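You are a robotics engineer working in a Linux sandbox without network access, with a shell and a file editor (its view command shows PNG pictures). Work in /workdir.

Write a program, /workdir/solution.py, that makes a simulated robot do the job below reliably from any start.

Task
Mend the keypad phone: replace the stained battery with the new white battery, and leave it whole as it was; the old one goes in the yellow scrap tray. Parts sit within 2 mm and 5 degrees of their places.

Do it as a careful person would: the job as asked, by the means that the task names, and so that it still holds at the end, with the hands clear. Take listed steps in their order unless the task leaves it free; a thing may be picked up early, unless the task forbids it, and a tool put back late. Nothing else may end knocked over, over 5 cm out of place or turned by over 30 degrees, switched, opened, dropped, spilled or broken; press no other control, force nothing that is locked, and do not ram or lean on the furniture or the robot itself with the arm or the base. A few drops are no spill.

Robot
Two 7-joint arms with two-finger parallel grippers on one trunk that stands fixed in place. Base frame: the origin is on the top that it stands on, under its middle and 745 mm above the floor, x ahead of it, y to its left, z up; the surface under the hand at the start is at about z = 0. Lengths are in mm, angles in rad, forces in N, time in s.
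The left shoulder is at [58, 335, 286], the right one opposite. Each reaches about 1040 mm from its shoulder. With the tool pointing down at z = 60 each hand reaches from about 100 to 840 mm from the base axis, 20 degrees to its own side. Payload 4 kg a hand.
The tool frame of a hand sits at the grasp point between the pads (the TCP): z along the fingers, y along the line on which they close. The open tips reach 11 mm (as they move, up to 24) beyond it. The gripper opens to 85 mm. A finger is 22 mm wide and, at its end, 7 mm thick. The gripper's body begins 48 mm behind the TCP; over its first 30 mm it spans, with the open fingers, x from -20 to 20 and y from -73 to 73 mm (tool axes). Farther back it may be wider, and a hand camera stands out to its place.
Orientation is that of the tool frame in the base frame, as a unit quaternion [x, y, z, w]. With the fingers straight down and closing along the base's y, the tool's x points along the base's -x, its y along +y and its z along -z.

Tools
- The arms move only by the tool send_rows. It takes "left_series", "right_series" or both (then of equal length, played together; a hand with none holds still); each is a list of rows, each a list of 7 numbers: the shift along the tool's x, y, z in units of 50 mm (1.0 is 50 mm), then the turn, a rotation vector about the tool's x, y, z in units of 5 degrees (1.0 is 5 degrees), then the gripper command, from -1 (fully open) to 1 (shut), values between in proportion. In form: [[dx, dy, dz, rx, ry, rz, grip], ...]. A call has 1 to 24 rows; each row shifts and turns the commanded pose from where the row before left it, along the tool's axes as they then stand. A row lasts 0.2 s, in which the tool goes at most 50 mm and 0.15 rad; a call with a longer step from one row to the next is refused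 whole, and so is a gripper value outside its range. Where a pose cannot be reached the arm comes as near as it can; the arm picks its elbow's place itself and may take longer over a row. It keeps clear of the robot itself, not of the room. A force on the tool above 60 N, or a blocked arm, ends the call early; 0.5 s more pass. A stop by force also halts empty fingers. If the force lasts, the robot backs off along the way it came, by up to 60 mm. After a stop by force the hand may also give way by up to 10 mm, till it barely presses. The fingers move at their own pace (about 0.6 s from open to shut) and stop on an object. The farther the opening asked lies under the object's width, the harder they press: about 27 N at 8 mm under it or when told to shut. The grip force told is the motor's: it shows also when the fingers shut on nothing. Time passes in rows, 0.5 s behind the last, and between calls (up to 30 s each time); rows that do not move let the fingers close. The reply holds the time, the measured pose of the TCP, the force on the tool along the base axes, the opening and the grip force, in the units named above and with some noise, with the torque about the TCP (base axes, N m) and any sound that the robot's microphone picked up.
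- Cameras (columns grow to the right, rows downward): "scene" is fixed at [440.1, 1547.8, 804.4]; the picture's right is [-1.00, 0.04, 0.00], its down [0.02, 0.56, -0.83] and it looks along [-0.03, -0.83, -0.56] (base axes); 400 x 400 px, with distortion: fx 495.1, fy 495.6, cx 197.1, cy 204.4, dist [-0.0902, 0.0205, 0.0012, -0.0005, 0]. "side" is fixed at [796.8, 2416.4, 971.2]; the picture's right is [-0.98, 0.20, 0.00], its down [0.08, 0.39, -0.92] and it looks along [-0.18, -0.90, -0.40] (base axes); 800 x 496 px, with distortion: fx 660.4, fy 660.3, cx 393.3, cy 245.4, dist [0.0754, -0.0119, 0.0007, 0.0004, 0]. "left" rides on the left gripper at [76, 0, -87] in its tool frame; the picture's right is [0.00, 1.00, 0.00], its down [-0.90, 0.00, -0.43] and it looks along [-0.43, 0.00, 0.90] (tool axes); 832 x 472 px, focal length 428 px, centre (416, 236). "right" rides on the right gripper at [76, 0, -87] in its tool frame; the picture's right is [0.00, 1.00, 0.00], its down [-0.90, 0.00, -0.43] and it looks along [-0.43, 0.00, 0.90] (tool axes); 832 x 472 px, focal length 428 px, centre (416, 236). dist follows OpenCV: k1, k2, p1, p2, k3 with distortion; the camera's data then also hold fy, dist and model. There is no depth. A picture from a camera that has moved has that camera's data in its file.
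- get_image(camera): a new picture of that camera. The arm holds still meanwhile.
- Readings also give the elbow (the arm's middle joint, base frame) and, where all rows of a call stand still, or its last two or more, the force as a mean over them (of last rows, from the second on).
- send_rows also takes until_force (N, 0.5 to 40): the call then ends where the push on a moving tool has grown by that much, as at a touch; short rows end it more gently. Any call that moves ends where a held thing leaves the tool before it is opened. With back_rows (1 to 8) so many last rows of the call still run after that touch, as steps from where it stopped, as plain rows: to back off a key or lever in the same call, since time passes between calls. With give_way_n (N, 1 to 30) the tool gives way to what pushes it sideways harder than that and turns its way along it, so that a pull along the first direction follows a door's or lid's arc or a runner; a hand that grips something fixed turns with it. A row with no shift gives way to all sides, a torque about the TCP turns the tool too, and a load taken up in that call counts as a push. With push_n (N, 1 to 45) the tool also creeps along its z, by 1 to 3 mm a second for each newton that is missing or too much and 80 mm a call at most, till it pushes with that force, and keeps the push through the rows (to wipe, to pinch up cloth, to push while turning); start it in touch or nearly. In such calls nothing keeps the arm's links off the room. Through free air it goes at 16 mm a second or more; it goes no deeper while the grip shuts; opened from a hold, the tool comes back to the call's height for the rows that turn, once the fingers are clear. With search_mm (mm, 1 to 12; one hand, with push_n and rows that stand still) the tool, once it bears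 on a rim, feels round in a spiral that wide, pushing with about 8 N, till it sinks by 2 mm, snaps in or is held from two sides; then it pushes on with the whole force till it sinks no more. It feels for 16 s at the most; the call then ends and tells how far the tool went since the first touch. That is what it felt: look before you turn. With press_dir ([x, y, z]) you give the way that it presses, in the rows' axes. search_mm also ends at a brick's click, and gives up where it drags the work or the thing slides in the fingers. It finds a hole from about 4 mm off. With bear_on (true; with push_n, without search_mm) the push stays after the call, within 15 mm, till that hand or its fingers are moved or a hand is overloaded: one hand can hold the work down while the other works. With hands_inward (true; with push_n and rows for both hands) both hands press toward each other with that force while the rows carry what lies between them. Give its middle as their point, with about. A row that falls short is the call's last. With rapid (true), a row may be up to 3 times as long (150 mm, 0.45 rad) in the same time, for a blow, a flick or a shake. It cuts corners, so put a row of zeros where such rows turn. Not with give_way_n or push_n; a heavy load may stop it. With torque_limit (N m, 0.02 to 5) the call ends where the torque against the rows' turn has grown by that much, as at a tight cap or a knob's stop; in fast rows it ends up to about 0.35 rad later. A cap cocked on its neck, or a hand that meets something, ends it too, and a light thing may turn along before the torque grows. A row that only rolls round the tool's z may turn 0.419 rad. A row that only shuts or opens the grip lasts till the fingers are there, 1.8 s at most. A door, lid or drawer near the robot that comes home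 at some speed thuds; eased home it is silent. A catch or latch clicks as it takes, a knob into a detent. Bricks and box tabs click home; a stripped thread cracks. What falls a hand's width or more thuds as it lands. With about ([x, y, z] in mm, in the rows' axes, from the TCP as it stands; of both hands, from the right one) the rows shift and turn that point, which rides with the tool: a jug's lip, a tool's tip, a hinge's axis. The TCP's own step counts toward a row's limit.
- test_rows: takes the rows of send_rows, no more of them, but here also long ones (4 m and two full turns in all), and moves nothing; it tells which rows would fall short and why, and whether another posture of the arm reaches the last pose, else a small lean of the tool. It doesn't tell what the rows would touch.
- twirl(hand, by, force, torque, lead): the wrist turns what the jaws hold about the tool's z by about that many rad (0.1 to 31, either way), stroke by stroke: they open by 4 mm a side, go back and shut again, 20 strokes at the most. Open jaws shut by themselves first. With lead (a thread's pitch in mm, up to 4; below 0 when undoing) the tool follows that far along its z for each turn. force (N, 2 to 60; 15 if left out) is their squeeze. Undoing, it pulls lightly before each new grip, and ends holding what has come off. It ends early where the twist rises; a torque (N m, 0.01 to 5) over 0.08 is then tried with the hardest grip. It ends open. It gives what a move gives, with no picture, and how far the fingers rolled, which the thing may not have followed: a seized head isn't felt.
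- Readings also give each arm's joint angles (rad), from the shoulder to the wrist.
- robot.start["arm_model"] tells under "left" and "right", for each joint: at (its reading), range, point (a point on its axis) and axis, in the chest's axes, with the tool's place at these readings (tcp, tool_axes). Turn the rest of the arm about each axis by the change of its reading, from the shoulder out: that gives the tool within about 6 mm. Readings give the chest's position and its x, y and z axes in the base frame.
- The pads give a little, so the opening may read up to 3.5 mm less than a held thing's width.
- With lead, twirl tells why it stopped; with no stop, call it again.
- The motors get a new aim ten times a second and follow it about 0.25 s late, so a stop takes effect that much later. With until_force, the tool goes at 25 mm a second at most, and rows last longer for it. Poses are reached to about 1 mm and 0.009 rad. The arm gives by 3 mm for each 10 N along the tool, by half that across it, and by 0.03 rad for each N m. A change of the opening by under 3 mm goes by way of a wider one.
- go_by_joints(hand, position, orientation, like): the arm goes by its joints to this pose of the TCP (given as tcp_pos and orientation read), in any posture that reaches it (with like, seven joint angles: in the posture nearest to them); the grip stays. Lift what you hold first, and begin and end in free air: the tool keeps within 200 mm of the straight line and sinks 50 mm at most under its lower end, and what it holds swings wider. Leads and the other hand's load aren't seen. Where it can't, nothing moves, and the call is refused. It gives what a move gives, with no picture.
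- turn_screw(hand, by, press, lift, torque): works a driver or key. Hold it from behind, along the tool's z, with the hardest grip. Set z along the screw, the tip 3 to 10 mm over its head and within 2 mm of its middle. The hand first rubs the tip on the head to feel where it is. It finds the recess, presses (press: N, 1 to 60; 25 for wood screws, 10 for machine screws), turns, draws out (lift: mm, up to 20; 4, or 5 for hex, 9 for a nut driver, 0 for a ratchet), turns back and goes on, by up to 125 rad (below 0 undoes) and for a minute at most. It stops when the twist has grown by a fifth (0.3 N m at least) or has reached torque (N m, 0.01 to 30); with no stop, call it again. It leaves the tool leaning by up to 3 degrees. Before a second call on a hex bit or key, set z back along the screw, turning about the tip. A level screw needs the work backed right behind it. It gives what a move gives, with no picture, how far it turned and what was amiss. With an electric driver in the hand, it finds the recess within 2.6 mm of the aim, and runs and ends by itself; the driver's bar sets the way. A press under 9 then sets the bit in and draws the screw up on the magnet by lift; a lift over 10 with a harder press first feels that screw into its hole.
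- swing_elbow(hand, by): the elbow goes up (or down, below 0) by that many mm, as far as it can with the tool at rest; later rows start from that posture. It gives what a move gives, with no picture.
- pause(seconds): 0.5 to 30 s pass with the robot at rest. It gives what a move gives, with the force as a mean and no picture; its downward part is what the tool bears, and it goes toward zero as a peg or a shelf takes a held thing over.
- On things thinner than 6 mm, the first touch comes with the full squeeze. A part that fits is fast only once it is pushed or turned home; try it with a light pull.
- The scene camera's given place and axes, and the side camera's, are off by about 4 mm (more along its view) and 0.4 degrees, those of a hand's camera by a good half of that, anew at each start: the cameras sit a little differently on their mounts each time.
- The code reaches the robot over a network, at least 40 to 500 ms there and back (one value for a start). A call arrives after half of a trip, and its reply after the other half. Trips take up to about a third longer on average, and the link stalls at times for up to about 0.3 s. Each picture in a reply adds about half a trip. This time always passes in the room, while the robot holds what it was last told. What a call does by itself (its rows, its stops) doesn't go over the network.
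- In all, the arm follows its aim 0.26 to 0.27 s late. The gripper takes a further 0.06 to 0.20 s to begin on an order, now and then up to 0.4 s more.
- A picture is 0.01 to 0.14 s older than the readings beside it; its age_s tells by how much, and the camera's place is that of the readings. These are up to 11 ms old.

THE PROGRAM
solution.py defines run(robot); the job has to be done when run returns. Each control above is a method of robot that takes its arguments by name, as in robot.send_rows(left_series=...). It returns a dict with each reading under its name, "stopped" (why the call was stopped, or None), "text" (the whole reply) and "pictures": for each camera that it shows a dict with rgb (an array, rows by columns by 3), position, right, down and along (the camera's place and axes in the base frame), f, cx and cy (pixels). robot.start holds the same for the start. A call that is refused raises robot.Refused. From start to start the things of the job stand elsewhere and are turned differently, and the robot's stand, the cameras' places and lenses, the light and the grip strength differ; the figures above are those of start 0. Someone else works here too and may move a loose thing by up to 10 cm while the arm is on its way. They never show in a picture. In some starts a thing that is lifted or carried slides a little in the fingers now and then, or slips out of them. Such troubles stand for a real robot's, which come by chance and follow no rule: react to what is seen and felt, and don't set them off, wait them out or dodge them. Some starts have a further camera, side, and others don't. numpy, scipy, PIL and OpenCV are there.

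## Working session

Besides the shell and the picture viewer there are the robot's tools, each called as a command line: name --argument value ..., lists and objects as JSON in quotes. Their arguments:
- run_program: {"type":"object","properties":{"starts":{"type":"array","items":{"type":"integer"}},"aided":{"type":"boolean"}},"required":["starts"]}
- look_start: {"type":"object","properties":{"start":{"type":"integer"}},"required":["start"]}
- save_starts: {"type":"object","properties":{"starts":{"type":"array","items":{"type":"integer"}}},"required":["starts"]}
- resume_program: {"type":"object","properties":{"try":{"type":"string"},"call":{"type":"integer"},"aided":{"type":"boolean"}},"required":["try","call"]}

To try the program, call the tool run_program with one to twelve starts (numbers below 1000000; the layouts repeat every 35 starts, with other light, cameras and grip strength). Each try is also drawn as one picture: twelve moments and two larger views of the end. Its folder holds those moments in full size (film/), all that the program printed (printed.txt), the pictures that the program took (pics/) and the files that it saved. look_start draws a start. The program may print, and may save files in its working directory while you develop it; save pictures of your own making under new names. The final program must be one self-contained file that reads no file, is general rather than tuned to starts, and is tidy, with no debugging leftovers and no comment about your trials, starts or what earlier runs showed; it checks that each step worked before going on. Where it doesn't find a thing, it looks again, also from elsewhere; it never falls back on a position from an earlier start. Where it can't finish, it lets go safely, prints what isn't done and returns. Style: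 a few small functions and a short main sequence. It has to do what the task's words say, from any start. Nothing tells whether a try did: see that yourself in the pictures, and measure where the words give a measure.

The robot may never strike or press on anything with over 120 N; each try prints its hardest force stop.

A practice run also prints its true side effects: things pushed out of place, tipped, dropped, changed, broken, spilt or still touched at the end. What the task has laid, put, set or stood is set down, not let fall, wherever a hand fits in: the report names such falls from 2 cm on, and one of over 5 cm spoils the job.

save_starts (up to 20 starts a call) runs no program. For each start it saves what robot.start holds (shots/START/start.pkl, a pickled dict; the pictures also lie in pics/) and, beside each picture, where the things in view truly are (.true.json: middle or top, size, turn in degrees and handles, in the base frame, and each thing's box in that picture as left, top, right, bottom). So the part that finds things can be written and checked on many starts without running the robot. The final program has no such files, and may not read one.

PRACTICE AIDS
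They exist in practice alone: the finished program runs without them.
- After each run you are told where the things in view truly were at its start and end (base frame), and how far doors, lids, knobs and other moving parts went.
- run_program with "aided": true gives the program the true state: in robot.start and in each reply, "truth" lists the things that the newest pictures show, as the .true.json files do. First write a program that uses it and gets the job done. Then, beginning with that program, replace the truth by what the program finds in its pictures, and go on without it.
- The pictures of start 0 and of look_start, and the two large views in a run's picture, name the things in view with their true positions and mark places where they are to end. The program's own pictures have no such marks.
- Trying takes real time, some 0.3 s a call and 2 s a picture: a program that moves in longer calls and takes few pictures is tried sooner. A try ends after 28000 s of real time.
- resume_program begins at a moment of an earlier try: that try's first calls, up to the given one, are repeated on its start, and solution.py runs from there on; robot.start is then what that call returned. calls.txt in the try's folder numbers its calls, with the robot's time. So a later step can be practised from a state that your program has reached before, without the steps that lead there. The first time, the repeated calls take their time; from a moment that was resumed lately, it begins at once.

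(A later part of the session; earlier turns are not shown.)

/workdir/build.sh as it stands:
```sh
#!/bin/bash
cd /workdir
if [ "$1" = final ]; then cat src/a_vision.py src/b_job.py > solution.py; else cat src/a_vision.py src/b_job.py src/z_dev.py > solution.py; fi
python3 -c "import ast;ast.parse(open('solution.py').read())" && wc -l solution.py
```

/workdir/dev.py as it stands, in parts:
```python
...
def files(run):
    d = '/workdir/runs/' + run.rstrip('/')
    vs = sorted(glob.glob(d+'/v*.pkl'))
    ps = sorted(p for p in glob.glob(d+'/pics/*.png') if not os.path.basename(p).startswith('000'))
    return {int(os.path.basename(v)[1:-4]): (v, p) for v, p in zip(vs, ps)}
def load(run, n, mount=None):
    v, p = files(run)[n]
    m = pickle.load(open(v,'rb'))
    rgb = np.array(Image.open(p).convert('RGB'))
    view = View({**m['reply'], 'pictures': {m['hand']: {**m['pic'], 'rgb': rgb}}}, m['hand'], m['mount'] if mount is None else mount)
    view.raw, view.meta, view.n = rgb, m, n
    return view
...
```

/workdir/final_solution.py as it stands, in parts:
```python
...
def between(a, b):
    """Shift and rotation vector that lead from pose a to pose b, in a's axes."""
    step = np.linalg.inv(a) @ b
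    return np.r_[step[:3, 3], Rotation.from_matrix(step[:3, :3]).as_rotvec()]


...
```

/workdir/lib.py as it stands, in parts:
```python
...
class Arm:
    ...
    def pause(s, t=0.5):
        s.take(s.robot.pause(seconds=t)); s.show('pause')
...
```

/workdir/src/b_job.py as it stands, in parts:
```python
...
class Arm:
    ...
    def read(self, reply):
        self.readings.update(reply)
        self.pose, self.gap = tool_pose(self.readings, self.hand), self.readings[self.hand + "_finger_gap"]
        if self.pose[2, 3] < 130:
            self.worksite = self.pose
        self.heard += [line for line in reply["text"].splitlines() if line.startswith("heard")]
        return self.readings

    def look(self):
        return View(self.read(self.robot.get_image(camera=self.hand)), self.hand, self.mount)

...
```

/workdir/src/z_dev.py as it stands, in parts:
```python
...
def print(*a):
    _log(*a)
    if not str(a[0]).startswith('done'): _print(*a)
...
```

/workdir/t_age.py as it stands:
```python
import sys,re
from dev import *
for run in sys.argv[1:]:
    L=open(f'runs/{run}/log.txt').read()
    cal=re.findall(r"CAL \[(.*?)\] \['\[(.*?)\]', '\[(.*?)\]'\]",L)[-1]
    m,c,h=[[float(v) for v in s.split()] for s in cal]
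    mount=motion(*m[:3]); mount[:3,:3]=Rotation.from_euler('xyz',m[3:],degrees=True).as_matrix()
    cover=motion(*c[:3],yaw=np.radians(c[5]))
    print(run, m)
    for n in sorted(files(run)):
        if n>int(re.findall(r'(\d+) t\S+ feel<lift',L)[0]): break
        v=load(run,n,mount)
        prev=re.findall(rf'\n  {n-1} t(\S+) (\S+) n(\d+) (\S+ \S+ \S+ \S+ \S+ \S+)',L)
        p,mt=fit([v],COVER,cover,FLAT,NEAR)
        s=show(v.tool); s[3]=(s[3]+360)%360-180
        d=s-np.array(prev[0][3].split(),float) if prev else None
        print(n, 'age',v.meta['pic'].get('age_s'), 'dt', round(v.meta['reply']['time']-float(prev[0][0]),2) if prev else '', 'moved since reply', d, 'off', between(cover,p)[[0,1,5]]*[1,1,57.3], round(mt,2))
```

```bash
cd /workdir && python3 - <<'E'
b=open('src/b_job.py').read()
o='''    def look(self):
'''
assert b.count(o)==1
b=b.replace(o,o+'''        """A picture, taken once the arm has come to rest."""
        self.read(self.robot.pause(seconds=.5))
''')
open('src/b_job.py','w').write(b)
E
./build.sh
```

```text
938 solution.py
```

run_program --starts '[15014,123456,18,1]' --aided true

```text
start 15014: the program ran to its end; ended at 223 s after 150 calls; force stops 0; side effects: none; picture: runs/034_start15014/film.png
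truly, at the start (base frame, mm): white battery middle [418.0, 696.0, 16.0], turned -148.0 degrees; keypad phone middle [463.0, 520.0, 30.0], turned -135.0 degrees; red battery cover middle [463.0, 520.0, 35.0], turned -135.0 degrees; yellow scrap tray top [325.0, 396.0, 4.0], turned -135.0 degrees; iron phone holder middle [463.0, 520.0, 15.0], turned -135.0 degrees; battery rest middle [418.0, 696.0, 7.0], turned -148.0 degrees; scrap tray middle [325.0, 396.0, 14.0], turned -135.0 degrees; battery leaflet middle [739.0, 343.0, 133.0], turned -142.0 degrees
truly, at the end (base frame, mm): white battery middle [457.0, 514.0, 34.0], turned -135.0 degrees; keypad phone middle [463.0, 520.0, 30.0], turned -135.0 degrees; red battery cover middle [463.0, 520.0, 35.0], turned -135.0 degrees; stained battery middle [324.0, 396.0, 7.0], turned -135.0 degrees; yellow scrap tray top [325.0, 396.0, 4.0], turned -135.0 degrees; iron phone holder middle [463.0, 520.0, 15.0], turned -135.0 degrees; battery rest middle [418.0, 696.0, 7.0], turned -148.0 degrees; scrap tray middle [325.0, 396.0, 14.0], turned -135.0 degrees; battery leaflet middle [739.0, 343.0, 133.0], turned -142.0 degrees; small yellow plug middle [771.0, 769.0, 4.0], turned -135.0 degrees

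start 123456: the program ran to its end; ended at 278 s after 149 calls; force stops 0; side effects: none; picture: runs/034_start123456/film.png
truly, at the start (base frame, mm): white battery middle [434.0, 661.0, 16.0], turned -148.0 degrees; keypad phone middle [463.0, 520.0, 30.0], turned -135.0 degrees; red battery cover middle [463.0, 520.0, 35.0], turned -135.0 degrees; yellow scrap tray top [325.0, 396.0, 4.0], turned -135.0 degrees; iron phone holder middle [463.0, 520.0, 15.0], turned -135.0 degrees; scrap tray middle [325.0, 396.0, 14.0], turned -135.0 degrees; battery rest middle [434.0, 661.0, 7.0], turned -148.0 degrees; battery leaflet middle [702.0, 387.0, 133.0], turned -117.0 degrees
truly, at the end (base frame, mm): white battery middle [457.0, 514.0, 34.0], turned -135.0 degrees; keypad phone middle [463.0, 520.0, 30.0], turned -135.0 degrees; red battery cover middle [463.0, 520.0, 35.0], turned -135.0 degrees; stained battery middle [325.0, 397.0, 7.0], turned -135.0 degrees; yellow scrap tray top [325.0, 396.0, 4.0], turned -135.0 degrees; iron phone holder middle [463.0, 520.0, 15.0], turned -135.0 degrees; battery rest middle [434.0, 661.0, 7.0], turned -148.0 degrees; scrap tray middle [325.0, 396.0, 14.0], turned -135.0 degrees; battery leaflet middle [702.0, 387.0, 133.0], turned -117.0 degrees; small yellow plug middle [771.0, 769.0, 4.0], turned -135.0 degrees

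start 18: the program ran to its end; ended at 233 s after 153 calls; force stops 0; side effects: none; picture: runs/034_start18/film.png
truly, at the start (base frame, mm): white battery middle [617.0, 650.0, 16.0], turned -164.0 degrees; keypad phone middle [463.0, 520.0, 30.0], turned -135.0 degrees; red battery cover middle [463.0, 520.0, 35.0], turned -135.0 degrees; yellow scrap tray top [325.0, 396.0, 4.0], turned -135.0 degrees; iron phone holder middle [463.0, 520.0, 15.0], turned -135.0 degrees; battery leaflet middle [668.0, 380.0, 133.0], turned -122.0 degrees; battery rest middle [617.0, 650.0, 7.0], turned -164.0 degrees; scrap tray middle [325.0, 396.0, 14.0], turned -135.0 degrees
truly, at the end (base frame, mm): white battery middle [457.0, 513.0, 34.0], turned -135.0 degrees; keypad phone middle [463.0, 520.0, 30.0], turned -135.0 degrees; red battery cover middle [463.0, 520.0, 35.0], turned -135.0 degrees; stained battery middle [325.0, 396.0, 7.0], turned -135.0 degrees; yellow scrap tray top [325.0, 396.0, 4.0], turned -135.0 degrees; iron phone holder middle [463.0, 520.0, 15.0], turned -135.0 degrees; scrap tray middle [325.0, 396.0, 14.0], turned -135.0 degrees; battery leaflet middle [668.0, 380.0, 133.0], turned -122.0 degrees; battery rest middle [617.0, 650.0, 7.0], turned -164.0 degrees; small yellow plug middle [771.0, 769.0, 4.0], turned -135.0 degrees

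start 1: the program ran to its end; ended at 275 s after 148 calls; force stops 0; side effects: none; picture: runs/034_start1/film.png
truly, at the start (base frame, mm): white battery middle [773.0, -441.0, 16.0], turned 132.0 degrees; keypad phone middle [625.0, -428.0, 30.0], turned 135.0 degrees; red battery cover middle [625.0, -428.0, 35.0], turned 135.0 degrees; yellow scrap tray top [502.0, -290.0, 4.0], turned 135.0 degrees; battery leaflet middle [452.0, -606.0, 133.0], turned 119.0 degrees; scrap tray middle [502.0, -290.0, 14.0], turned 135.0 degrees; iron phone holder middle [625.0, -428.0, 15.0], turned 135.0 degrees
truly, at the end (base frame, mm): white battery middle [619.0, -422.0, 34.0], turned 135.0 degrees; keypad phone middle [625.0, -428.0, 30.0], turned 135.0 degrees; red battery cover middle [625.0, -428.0, 35.0], turned 135.0 degrees; stained battery middle [503.0, -290.0, 7.0], turned 135.0 degrees; yellow scrap tray top [502.0, -290.0, 4.0], turned 135.0 degrees; iron phone holder middle [625.0, -428.0, 15.0], turned 135.0 degrees; battery rest middle [773.0, -441.0, 7.0], turned 132.0 degrees; scrap tray middle [502.0, -290.0, 14.0], turned 135.0 degrees; battery leaflet middle [452.0, -606.0, 133.0], turned 119.0 degrees; small yellow plug middle [875.0, -736.0, 4.0], turned 135.0 degrees
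```

```bash
cd /workdir && python3 scan.py 034; python3 - <<'E'
from dev import *
for run in ('034_start15014','034_start123456','034_start1'):
    rel=[]
    for n in sorted(files(run)):
        v=load(run,n,np.eye(4)); rel.append(np.linalg.inv(v.tool)@v.camera)
    med=np.median(rel,0); e=[np.linalg.norm(between(med,r)[:3]) for r in rel]
    print(run, 'camera vs tool: median', np.median(e).round(2), 'max', np.max(e).round(2))
E
python3 t_age.py 034_start15014 | sed 's/moved since reply \[[^]]*\]//' | head -14; grep -h "INHAND" runs/034*/log.txt | cut -c1-130
```

```text
1 | | | 82:in-w | 105:in-c | [115]
18 | | | 81:in-w 86:in-w | 109:in-c | [119]
15014 | | | 84:in-w | 107:in-c | [117]
123456 | | | 84:in-w | 106:in-c | [116]
034_start15014 camera vs tool: median 0.29 max 0.61
034_start123456 camera vs tool: median 0.26 max 0.57
034_start1 camera vs tool: median 0.3 max 0.71
034_start15014 [-0.08, 0.25, 4.32, -0.12, 0.19, 0.27]
4 age 0.126 dt 1.0  off [-0.28 -0.09 -0.02] 1.0
6 age 0.101 dt 1.1  off [-0.19  0.07  0.02] 1.0
9 age 0.114 dt 1.0  off [ 0.03  0.09 -0.02] 1.0
12 age 0.104 dt 1.0  off [-0.03 -0.08  0.01] 0.93
14 age 0.116 dt 1.0  off [-0.06 -0.06 -0.02] 0.93
17 age 0.098 dt 1.1  off [0.04 0.11 0.06] 1.0
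20 age 0.096 dt 1.1  off [-0.04 -0.11  0.01] 1.0
23 age 0.108 dt 1.0  off [-0.07  0.67 -0.02] 1.0
25 age 0.111 dt 1.0  off [ 0.01  0.15 -0.03] 1.0
27 age 0.099 dt 1.0  off [-0.31 -0.02 -0.06] 1.0
29 age 0.121 dt 1.0  off [-0.27 -0.41 -0.05] 1.0
33 age 0.102 dt 1.1  off [-0.08 -0.15 -0.01] 1.0
35 age 0.112 dt 1.1  off [-0.22 -0.15 -0.01] 1.0
     INHAND white battery [1.54 0.18 19.49 -0.05 -4.20 -0.53] was [1.63 0.73 19.80 -0.11 -4.47 0.16]
     INHAND cover [0.76 0.12 16.13 0.24 0.27 -0.04] was [0.69 0.57 16.49 -0.11 0.04 -0.14]
     INHAND white battery [-0.47 -0.30 18.85 -0.05 -0.46 0.10] was [-0.48 -0.21 18.51 -0.05 -0.25 0.12]
     INHAND cover [-0.09 -0.57 16.85 0.04 -0.11 0.07] was [0.02 -0.32 16.99 0.04 -0.11 0.08]
     INHAND white battery [-0.58 -0.51 18.66 -0.03 0.07 0.30] was [0.11 0.30 18.62 -0.03 0.11 0.08]
     INHAND cover [0.38 -0.51 16.59 -0.00 0.00 0.18] was [0.34 0.20 17.04 -0.00 0.00 0.16]
     INHAND white battery [-0.19 0.31 17.86 0.32 0.43 0.20] was [-0.34 -0.42 17.99 0.32 0.16 0.13]
     INHAND white battery [0.00 0.11 17.71 0.32 0.47 0.14] was [-0.19 0.31 17.86 0.32 0.43 0.20]
     INHAND cover [0.27 0.10 15.90 0.32 0.13 -0.05] was [0.26 0.29 16.03 0.47 0.07 -0.02]
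```

```bash
cd /workdir && ./build.sh final && cp solution.py final_solution.py && mkdir -p backup/src_035 && cp src/*.py solution.py backup/src_035/ && tail -22 solution.py
```

```text
862 solution.py
        for thing in (COVER, NEW):
            if arm.holds(thing):
                self.set_down(thing, raised(arm.aim, 25 - arm.aim[2, 3]))
        arm.move(raised(arm.aim, max(0, 180 - arm.aim[2, 3])))
        arm.open_to(85)


def run(robot):
    job = Job(robot)
    steps = [("find the phone and the parts", job.survey),
             ("take the cover off", lambda: job.transfer(COVER, job.cover, job.lay_cover_aside)),
             ("put the stained battery in the tray",
              lambda: job.transfer(OLD, job.holder @ job.cover_seat @ BAY, job.scrap_old)),
             ("fit the white battery", lambda: job.transfer(NEW, job.new, job.fit_new)),
             ("snap the cover on", lambda: job.transfer(COVER, job.cover, job.fit_cover))]
    try:
        while steps:
            steps[0][1]()
            print("done:", steps.pop(0)[0])
    except (Unfinished, robot.Refused) as reason:
        print(f"stopped: {reason}; not done: " + ", ".join(name for name, _ in steps))
    job.withdraw()
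```

run_program --starts '[81,82,83,84,85,86,87,88,89,90,111,141]'

```text
start 81: the program ran to its end; ended at 229 s after 153 calls; force stops 0; side effects: none; picture: runs/035_start81/film.png
truly, at the start (base frame, mm): white battery middle [434.0, 661.0, 16.0], turned -148.0 degrees; keypad phone middle [463.0, 520.0, 30.0], turned -135.0 degrees; red battery cover middle [463.0, 520.0, 35.0], turned -135.0 degrees; yellow scrap tray top [325.0, 396.0, 4.0], turned -135.0 degrees; iron phone holder middle [463.0, 520.0, 15.0], turned -135.0 degrees; battery rest middle [434.0, 661.0, 7.0], turned -148.0 degrees; scrap tray middle [325.0, 396.0, 14.0], turned -135.0 degrees; battery leaflet middle [702.0, 387.0, 133.0], turned -117.0 degrees; small yellow plug middle [771.0, 769.0, 4.0], turned -135.0 degrees
truly, at the end (base frame, mm): white battery middle [457.0, 514.0, 34.0], turned -135.0 degrees; keypad phone middle [463.0, 520.0, 30.0], turned -135.0 degrees; red battery cover middle [463.0, 520.0, 35.0], turned -135.0 degrees; stained battery middle [325.0, 394.0, 7.0], turned -135.0 degrees; yellow scrap tray top [325.0, 396.0, 4.0], turned -135.0 degrees; iron phone holder middle [463.0, 520.0, 15.0], turned -135.0 degrees; battery rest middle [434.0, 661.0, 7.0], turned -148.0 degrees; scrap tray middle [325.0, 396.0, 14.0], turned -135.0 degrees; battery leaflet middle [702.0, 387.0, 133.0], turned -117.0 degrees; small yellow plug middle [771.0, 769.0, 4.0], turned -135.0 degrees
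done: find the phone and the parts
done: take the cover off
done: put the stained battery in the tray
done: fit the white battery
done: snap the cover on

start 82: the program ran to its end; ended at 227 s after 154 calls; force stops 0; side effects: none; picture: runs/035_start82/film.png
truly, at the start (base frame, mm): white battery middle [587.0, 497.0, 16.0], turned -150.0 degrees; keypad phone middle [463.0, 520.0, 30.0], turned -135.0 degrees; red battery cover middle [463.0, 520.0, 35.0], turned -135.0 degrees; yellow scrap tray top [325.0, 396.0, 4.0], turned -135.0 degrees; iron phone holder middle [463.0, 520.0, 15.0], turned -135.0 degrees; scrap tray middle [325.0, 396.0, 14.0], turned -135.0 degrees; battery leaflet middle [670.0, 330.0, 133.0], turned -128.0 degrees; battery rest middle [587.0, 497.0, 7.0], turned -150.0 degrees
truly, at the end (base frame, mm): white battery middle [457.0, 513.0, 34.0], turned -135.0 degrees; keypad phone middle [463.0, 520.0, 30.0], turned -135.0 degrees; red battery cover middle [463.0, 520.0, 35.0], turned -135.0 degrees; stained battery middle [325.0, 396.0, 7.0], turned -135.0 degrees; yellow scrap tray top [325.0, 396.0, 4.0], turned -135.0 degrees; iron phone holder middle [463.0, 520.0, 15.0], turned -135.0 degrees; battery rest middle [587.0, 497.0, 7.0], turned -150.0 degrees; scrap tray middle [325.0, 396.0, 14.0], turned -135.0 degrees; battery leaflet middle [670.0, 330.0, 133.0], turned -128.0 degrees; small yellow plug middle [771.0, 769.0, 4.0], turned -135.0 degrees
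done: find the phone and the parts
done: take the cover off
done: put the stained battery in the tray
done: fit the white battery
done: snap the cover on

start 83: the program ran to its end; ended at 246 s after 167 calls; force stops 0; side effects: none; picture: runs/035_start83/film.png
truly, at the start (base frame, mm): white battery middle [616.0, 604.0, 16.0], turned -145.0 degrees; keypad phone middle [463.0, 520.0, 30.0], turned -135.0 degrees; red battery cover middle [463.0, 520.0, 35.0], turned -135.0 degrees; yellow scrap tray top [325.0, 396.0, 4.0], turned -135.0 degrees; iron phone holder middle [463.0, 520.0, 15.0], turned -135.0 degrees; scrap tray middle [325.0, 396.0, 14.0], turned -135.0 degrees; battery rest middle [616.0, 604.0, 7.0], turned -145.0 degrees; battery leaflet middle [693.0, 395.0, 133.0], turned -129.0 degrees
truly, at the end (base frame, mm): white battery middle [457.0, 513.0, 34.0], turned -135.0 degrees; keypad phone middle [463.0, 520.0, 30.0], turned -135.0 degrees; red battery cover middle [463.0, 520.0, 35.0], turned -135.0 degrees; stained battery middle [324.0, 396.0, 7.0], turned -135.0 degrees; yellow scrap tray top [325.0, 396.0, 4.0], turned -135.0 degrees; iron phone holder middle [463.0, 520.0, 15.0], turned -135.0 degrees; battery rest middle [616.0, 604.0, 7.0], turned -145.0 degrees; scrap tray middle [325.0, 396.0, 14.0], turned -135.0 degrees; battery leaflet middle [693.0, 395.0, 133.0], turned -129.0 degrees; small yellow plug middle [771.0, 769.0, 4.0], turned -135.0 degrees
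done: find the phone and the parts
the cover slipped out of the fingers
looking for the cover again
done: take the cover off
done: put the stained battery in the tray
done: fit the white battery
done: snap the cover on

start 84: the program ran to its end; ended at 265 s after 159 calls; force stops 0; side effects: none; picture: runs/035_start84/film.png
truly, at the start (base frame, mm): white battery middle [606.0, 640.0, 16.0], turned -99.0 degrees; keypad phone middle [463.0, 520.0, 30.0], turned -135.0 degrees; red battery cover middle [463.0, 520.0, 35.0], turned -135.0 degrees; yellow scrap tray top [325.0, 396.0, 4.0], turned -135.0 degrees; iron phone holder middle [463.0, 520.0, 15.0], turned -135.0 degrees; battery rest middle [606.0, 640.0, 7.0], turned -99.0 degrees; battery leaflet middle [563.0, 353.0, 133.0], turned -137.0 degrees; scrap tray middle [325.0, 396.0, 14.0], turned -135.0 degrees
truly, at the end (base frame, mm): white battery middle [457.0, 513.0, 34.0], turned -135.0 degrees; keypad phone middle [463.0, 520.0, 30.0], turned -135.0 degrees; red battery cover middle [463.0, 520.0, 35.0], turned -135.0 degrees; stained battery middle [324.0, 397.0, 7.0], turned -135.0 degrees; yellow scrap tray top [325.0, 396.0, 4.0], turned -135.0 degrees; iron phone holder middle [463.0, 520.0, 15.0], turned -135.0 degrees; battery leaflet middle [563.0, 353.0, 133.0], turned -137.0 degrees; scrap tray middle [325.0, 396.0, 14.0], turned -135.0 degrees; battery rest middle [606.0, 640.0, 7.0], turned -99.0 degrees; small yellow plug middle [771.0, 769.0, 4.0], turned -135.0 degrees
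done: find the phone and the parts
done: take the cover off
done: put the stained battery in the tray
done: fit the white battery
looking for the cover again
done: snap the cover on

start 85: the program ran to its end; ended at 254 s after 148 calls; force stops 0; side effects: none; picture: runs/035_start85/film.png
truly, at the start (base frame, mm): white battery middle [577.0, 663.0, 16.0], turned -124.0 degrees; keypad phone middle [463.0, 520.0, 30.0], turned -135.0 degrees; red battery cover middle [463.0, 520.0, 35.0], turned -135.0 degrees; yellow scrap tray top [325.0, 396.0, 4.0], turned -135.0 degrees; iron phone holder middle [463.0, 520.0, 15.0], turned -135.0 degrees; scrap tray middle [325.0, 396.0, 14.0], turned -135.0 degrees; battery leaflet middle [705.0, 429.0, 133.0], turned -136.0 degrees; battery rest middle [577.0, 663.0, 7.0], turned -124.0 degrees
truly, at the end (base frame, mm): white battery middle [457.0, 513.0, 34.0], turned -135.0 degrees; keypad phone middle [463.0, 520.0, 30.0], turned -135.0 degrees; red battery cover middle [463.0, 520.0, 35.0], turned -135.0 degrees; stained battery middle [325.0, 396.0, 7.0], turned -135.0 degrees; yellow scrap tray top [325.0, 396.0, 4.0], turned -135.0 degrees; iron phone holder middle [463.0, 520.0, 15.0], turned -135.0 degrees; scrap tray middle [325.0, 396.0, 14.0], turned -135.0 degrees; battery rest middle [577.0, 663.0, 7.0], turned -124.0 degrees; battery leaflet middle [705.0, 429.0, 133.0], turned -136.0 degrees; small yellow plug middle [771.0, 769.0, 4.0], turned -135.0 degrees
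done: find the phone and the parts
done: take the cover off
done: put the stained battery in the tray
done: fit the white battery
done: snap the cover on

start 86: the program ran to its end; ended at 247 s after 146 calls; force stops 0; side effects: none; picture: runs/035_start86/film.png
truly, at the start (base frame, mm): white battery middle [613.0, 642.0, 16.0], turned -127.0 degrees; keypad phone middle [463.0, 520.0, 30.0], turned -135.0 degrees; red battery cover middle [463.0, 520.0, 35.0], turned -135.0 degrees; yellow scrap tray top [325.0, 396.0, 4.0], turned -135.0 degrees; iron phone holder middle [463.0, 520.0, 15.0], turned -135.0 degrees; battery rest middle [613.0, 642.0, 7.0], turned -127.0 degrees; scrap tray middle [325.0, 396.0, 14.0], turned -135.0 degrees; battery leaflet middle [656.0, 387.0, 133.0], turned -146.0 degrees
truly, at the end (base frame, mm): white battery middle [457.0, 513.0, 34.0], turned -135.0 degrees; keypad phone middle [463.0, 520.0, 30.0], turned -135.0 degrees; red battery cover middle [463.0, 520.0, 35.0], turned -135.0 degrees; stained battery middle [325.0, 397.0, 7.0], turned -135.0 degrees; yellow scrap tray top [325.0, 396.0, 4.0], turned -135.0 degrees; iron phone holder middle [463.0, 520.0, 15.0], turned -135.0 degrees; battery leaflet middle [656.0, 387.0, 133.0], turned -146.0 degrees; scrap tray middle [325.0, 396.0, 14.0], turned -135.0 degrees; battery rest middle [613.0, 642.0, 7.0], turned -127.0 degrees; small yellow plug middle [771.0, 769.0, 4.0], turned -135.0 degrees
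done: find the phone and the parts
done: take the cover off
done: put the stained battery in the tray
done: fit the white battery
done: snap the cover on

start 87: the program ran to its end; ended at 232 s after 156 calls; force stops 0; side effects: none; picture: runs/035_start87/film.png
truly, at the start (base frame, mm): white battery middle [560.0, 697.0, 16.0], turned -146.0 degrees; keypad phone middle [463.0, 520.0, 30.0], turned -135.0 degrees; red battery cover middle [463.0, 520.0, 35.0], turned -135.0 degrees; yellow scrap tray top [325.0, 396.0, 4.0], turned -135.0 degrees; iron phone holder middle [463.0, 520.0, 15.0], turned -135.0 degrees; battery rest middle [560.0, 697.0, 7.0], turned -146.0 degrees; scrap tray middle [325.0, 396.0, 14.0], turned -135.0 degrees; battery leaflet middle [593.0, 319.0, 133.0], turned -116.0 degrees; small yellow plug middle [771.0, 769.0, 4.0], turned -135.0 degrees; yellow lead middle [700.0, 877.0, 2.0]
truly, at the end (base frame, mm): white battery middle [457.0, 513.0, 34.0], turned -135.0 degrees; keypad phone middle [463.0, 520.0, 30.0], turned -135.0 degrees; red battery cover middle [463.0, 520.0, 35.0], turned -135.0 degrees; stained battery middle [325.0, 397.0, 7.0], turned -135.0 degrees; yellow scrap tray top [325.0, 396.0, 4.0], turned -135.0 degrees; iron phone holder middle [463.0, 520.0, 15.0], turned -135.0 degrees; battery leaflet middle [593.0, 319.0, 133.0], turned -116.0 degrees; scrap tray middle [325.0, 396.0, 14.0], turned -135.0 degrees; battery rest middle [560.0, 697.0, 7.0], turned -146.0 degrees; small yellow plug middle [771.0, 769.0, 4.0], turned -135.0 degrees
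done: find the phone and the parts
done: take the cover off
done: put the stained battery in the tray
done: fit the white battery
done: snap the cover on

start 88: the program ran to its end; ended at 225 s after 156 calls; force stops 0; side effects: none; picture: runs/035_start88/film.png
truly, at the start (base frame, mm): white battery middle [617.0, 650.0, 16.0], turned -164.0 degrees; keypad phone middle [463.0, 520.0, 30.0], turned -135.0 degrees; red battery cover middle [463.0, 520.0, 35.0], turned -135.0 degrees; yellow scrap tray top [325.0, 396.0, 4.0], turned -135.0 degrees; iron phone holder middle [463.0, 520.0, 15.0], turned -135.0 degrees; battery rest middle [617.0, 650.0, 7.0], turned -164.0 degrees; battery leaflet middle [668.0, 380.0, 133.0], turned -122.0 degrees; scrap tray middle [325.0, 396.0, 14.0], turned -135.0 degrees; small yellow plug middle [771.0, 769.0, 4.0], turned -135.0 degrees
truly, at the end (base frame, mm): white battery middle [456.0, 513.0, 34.0], turned -135.0 degrees; keypad phone middle [463.0, 520.0, 30.0], turned -135.0 degrees; red battery cover middle [463.0, 520.0, 35.0], turned -135.0 degrees; stained battery middle [325.0, 396.0, 7.0], turned -135.0 degrees; yellow scrap tray top [325.0, 396.0, 4.0], turned -135.0 degrees; iron phone holder middle [463.0, 520.0, 15.0], turned -135.0 degrees; scrap tray middle [325.0, 396.0, 14.0], turned -135.0 degrees; battery leaflet middle [668.0, 380.0, 133.0], turned -122.0 degrees; battery rest middle [617.0, 650.0, 7.0], turned -164.0 degrees; small yellow plug middle [771.0, 769.0, 4.0], turned -135.0 degrees
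done: find the phone and the parts
done: take the cover off
done: put the stained battery in the tray
done: fit the white battery
looking for the cover again
done: snap the cover on

start 89: the program ran to its end; ended at 218 s after 149 calls; force stops 0; side effects: none; picture: runs/035_start89/film.png
truly, at the start (base frame, mm): white battery middle [553.0, 712.0, 16.0], turned -113.0 degrees; keypad phone middle [463.0, 520.0, 30.0], turned -135.0 degrees; red battery cover middle [463.0, 520.0, 35.0], turned -135.0 degrees; yellow scrap tray top [325.0, 396.0, 4.0], turned -135.0 degrees; iron phone holder middle [463.0, 520.0, 15.0], turned -135.0 degrees; battery leaflet middle [620.0, 416.0, 133.0], turned -137.0 degrees; battery rest middle [553.0, 712.0, 7.0], turned -113.0 degrees; scrap tray middle [325.0, 396.0, 14.0], turned -135.0 degrees; small yellow plug middle [771.0, 769.0, 4.0], turned -135.0 degrees
truly, at the end (base frame, mm): white battery middle [457.0, 513.0, 34.0], turned -135.0 degrees; keypad phone middle [463.0, 520.0, 30.0], turned -135.0 degrees; red battery cover middle [463.0, 520.0, 35.0], turned -135.0 degrees; stained battery middle [324.0, 396.0, 7.0], turned -135.0 degrees; yellow scrap tray top [325.0, 396.0, 4.0], turned -135.0 degrees; iron phone holder middle [463.0, 520.0, 15.0], turned -135.0 degrees; battery leaflet middle [620.0, 416.0, 133.0], turned -137.0 degrees; scrap tray middle [325.0, 396.0, 14.0], turned -135.0 degrees; battery rest middle [553.0, 712.0, 7.0], turned -113.0 degrees; small yellow plug middle [771.0, 769.0, 4.0], turned -135.0 degrees
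done: find the phone and the parts
done: take the cover off
done: put the stained battery in the tray
done: fit the white battery
done: snap the cover on

start 90: the program ran to its end; ended at 350 s after 190 calls; force stops 0; side effects: none; picture: runs/035_start90/film.png
truly, at the start (base frame, mm): white battery middle [466.0, 668.0, 16.0], turned -122.0 degrees; keypad phone middle [463.0, 520.0, 30.0], turned -135.0 degrees; red battery cover middle [463.0, 520.0, 35.0], turned -135.0 degrees; yellow scrap tray top [325.0, 396.0, 4.0], turned -135.0 degrees; battery rest middle [466.0, 668.0, 7.0], turned -122.0 degrees; iron phone holder middle [463.0, 520.0, 15.0], turned -135.0 degrees; scrap tray middle [325.0, 396.0, 14.0], turned -135.0 degrees; battery leaflet middle [653.0, 372.0, 133.0], turned -134.0 degrees
truly, at the end (base frame, mm): white battery middle [457.0, 513.0, 34.0], turned -135.0 degrees; keypad phone middle [463.0, 520.0, 30.0], turned -135.0 degrees; red battery cover middle [463.0, 520.0, 35.0], turned -135.0 degrees; stained battery middle [325.0, 395.0, 7.0], turned -135.0 degrees; yellow scrap tray top [325.0, 396.0, 4.0], turned -135.0 degrees; iron phone holder middle [463.0, 520.0, 15.0], turned -135.0 degrees; battery rest middle [466.0, 668.0, 7.0], turned -122.0 degrees; battery leaflet middle [653.0, 372.0, 133.0], turned -134.0 degrees; scrap tray middle [325.0, 396.0, 14.0], turned -135.0 degrees; small yellow plug middle [771.0, 769.0, 4.0], turned -135.0 degrees
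done: find the phone and the parts
the cover slipped out of the fingers
looking for the cover again
done: take the cover off
done: put the stained battery in the tray
the white battery slipped out of the fingers
looking for the white battery again
done: fit the white battery
done: snap the cover on

start 111: the program ran to its end; ended at 258 s after 147 calls; force stops 0; side effects: none; picture: runs/035_start111/film.png
truly, at the start (base frame, mm): white battery middle [813.0, -454.0, 16.0], turned 125.0 degrees; keypad phone middle [626.0, -428.0, 30.0], turned 135.0 degrees; red battery cover middle [626.0, -428.0, 35.0], turned 135.0 degrees; yellow scrap tray top [502.0, -290.0, 4.0], turned 135.0 degrees; battery leaflet middle [457.0, -624.0, 133.0], turned 115.0 degrees; scrap tray middle [502.0, -290.0, 14.0], turned 135.0 degrees; iron phone holder middle [626.0, -428.0, 15.0], turned 135.0 degrees
truly, at the end (base frame, mm): white battery middle [619.0, -422.0, 34.0], turned 135.0 degrees; keypad phone middle [626.0, -428.0, 30.0], turned 135.0 degrees; red battery cover middle [626.0, -428.0, 35.0], turned 135.0 degrees; stained battery middle [502.0, -290.0, 7.0], turned 135.0 degrees; yellow scrap tray top [502.0, -290.0, 4.0], turned 135.0 degrees; iron phone holder middle [626.0, -428.0, 15.0], turned 135.0 degrees; scrap tray middle [502.0, -290.0, 14.0], turned 135.0 degrees; battery rest middle [813.0, -454.0, 7.0], turned 125.0 degrees; battery leaflet middle [457.0, -624.0, 133.0], turned 115.0 degrees; small yellow plug middle [875.0, -736.0, 4.0], turned 135.0 degrees
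done: find the phone and the parts
done: take the cover off
done: put the stained battery in the tray
done: fit the white battery
done: snap the cover on

start 141: the program ran to its end; ended at 212 s after 145 calls; force stops 0; side effects: none; picture: runs/035_start141/film.png
truly, at the start (base frame, mm): white battery middle [773.0, -442.0, 16.0], turned 132.0 degrees; keypad phone middle [625.0, -429.0, 30.0], turned 135.0 degrees; red battery cover middle [625.0, -429.0, 35.0], turned 135.0 degrees; yellow scrap tray top [502.0, -291.0, 4.0], turned 135.0 degrees; battery leaflet middle [452.0, -606.0, 133.0], turned 119.0 degrees; scrap tray middle [502.0, -291.0, 14.0], turned 135.0 degrees; iron phone holder middle [625.0, -429.0, 15.0], turned 135.0 degrees; battery rest middle [773.0, -442.0, 7.0], turned 132.0 degrees
truly, at the end (base frame, mm): white battery middle [619.0, -422.0, 34.0], turned 135.0 degrees; keypad phone middle [625.0, -429.0, 30.0], turned 135.0 degrees; red battery cover middle [625.0, -429.0, 35.0], turned 135.0 degrees; stained battery middle [502.0, -290.0, 7.0], turned 135.0 degrees; yellow scrap tray top [502.0, -291.0, 4.0], turned 135.0 degrees; iron phone holder middle [625.0, -429.0, 15.0], turned 135.0 degrees; battery rest middle [773.0, -442.0, 7.0], turned 132.0 degrees; scrap tray middle [502.0, -291.0, 14.0], turned 135.0 degrees; battery leaflet middle [452.0, -606.0, 133.0], turned 119.0 degrees; small yellow plug middle [874.0, -736.0, 4.0], turned 135.0 degrees
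done: find the phone and the parts
done: take the cover off
done: put the stained battery in the tray
done: fit the white battery
done: snap the cover on
```

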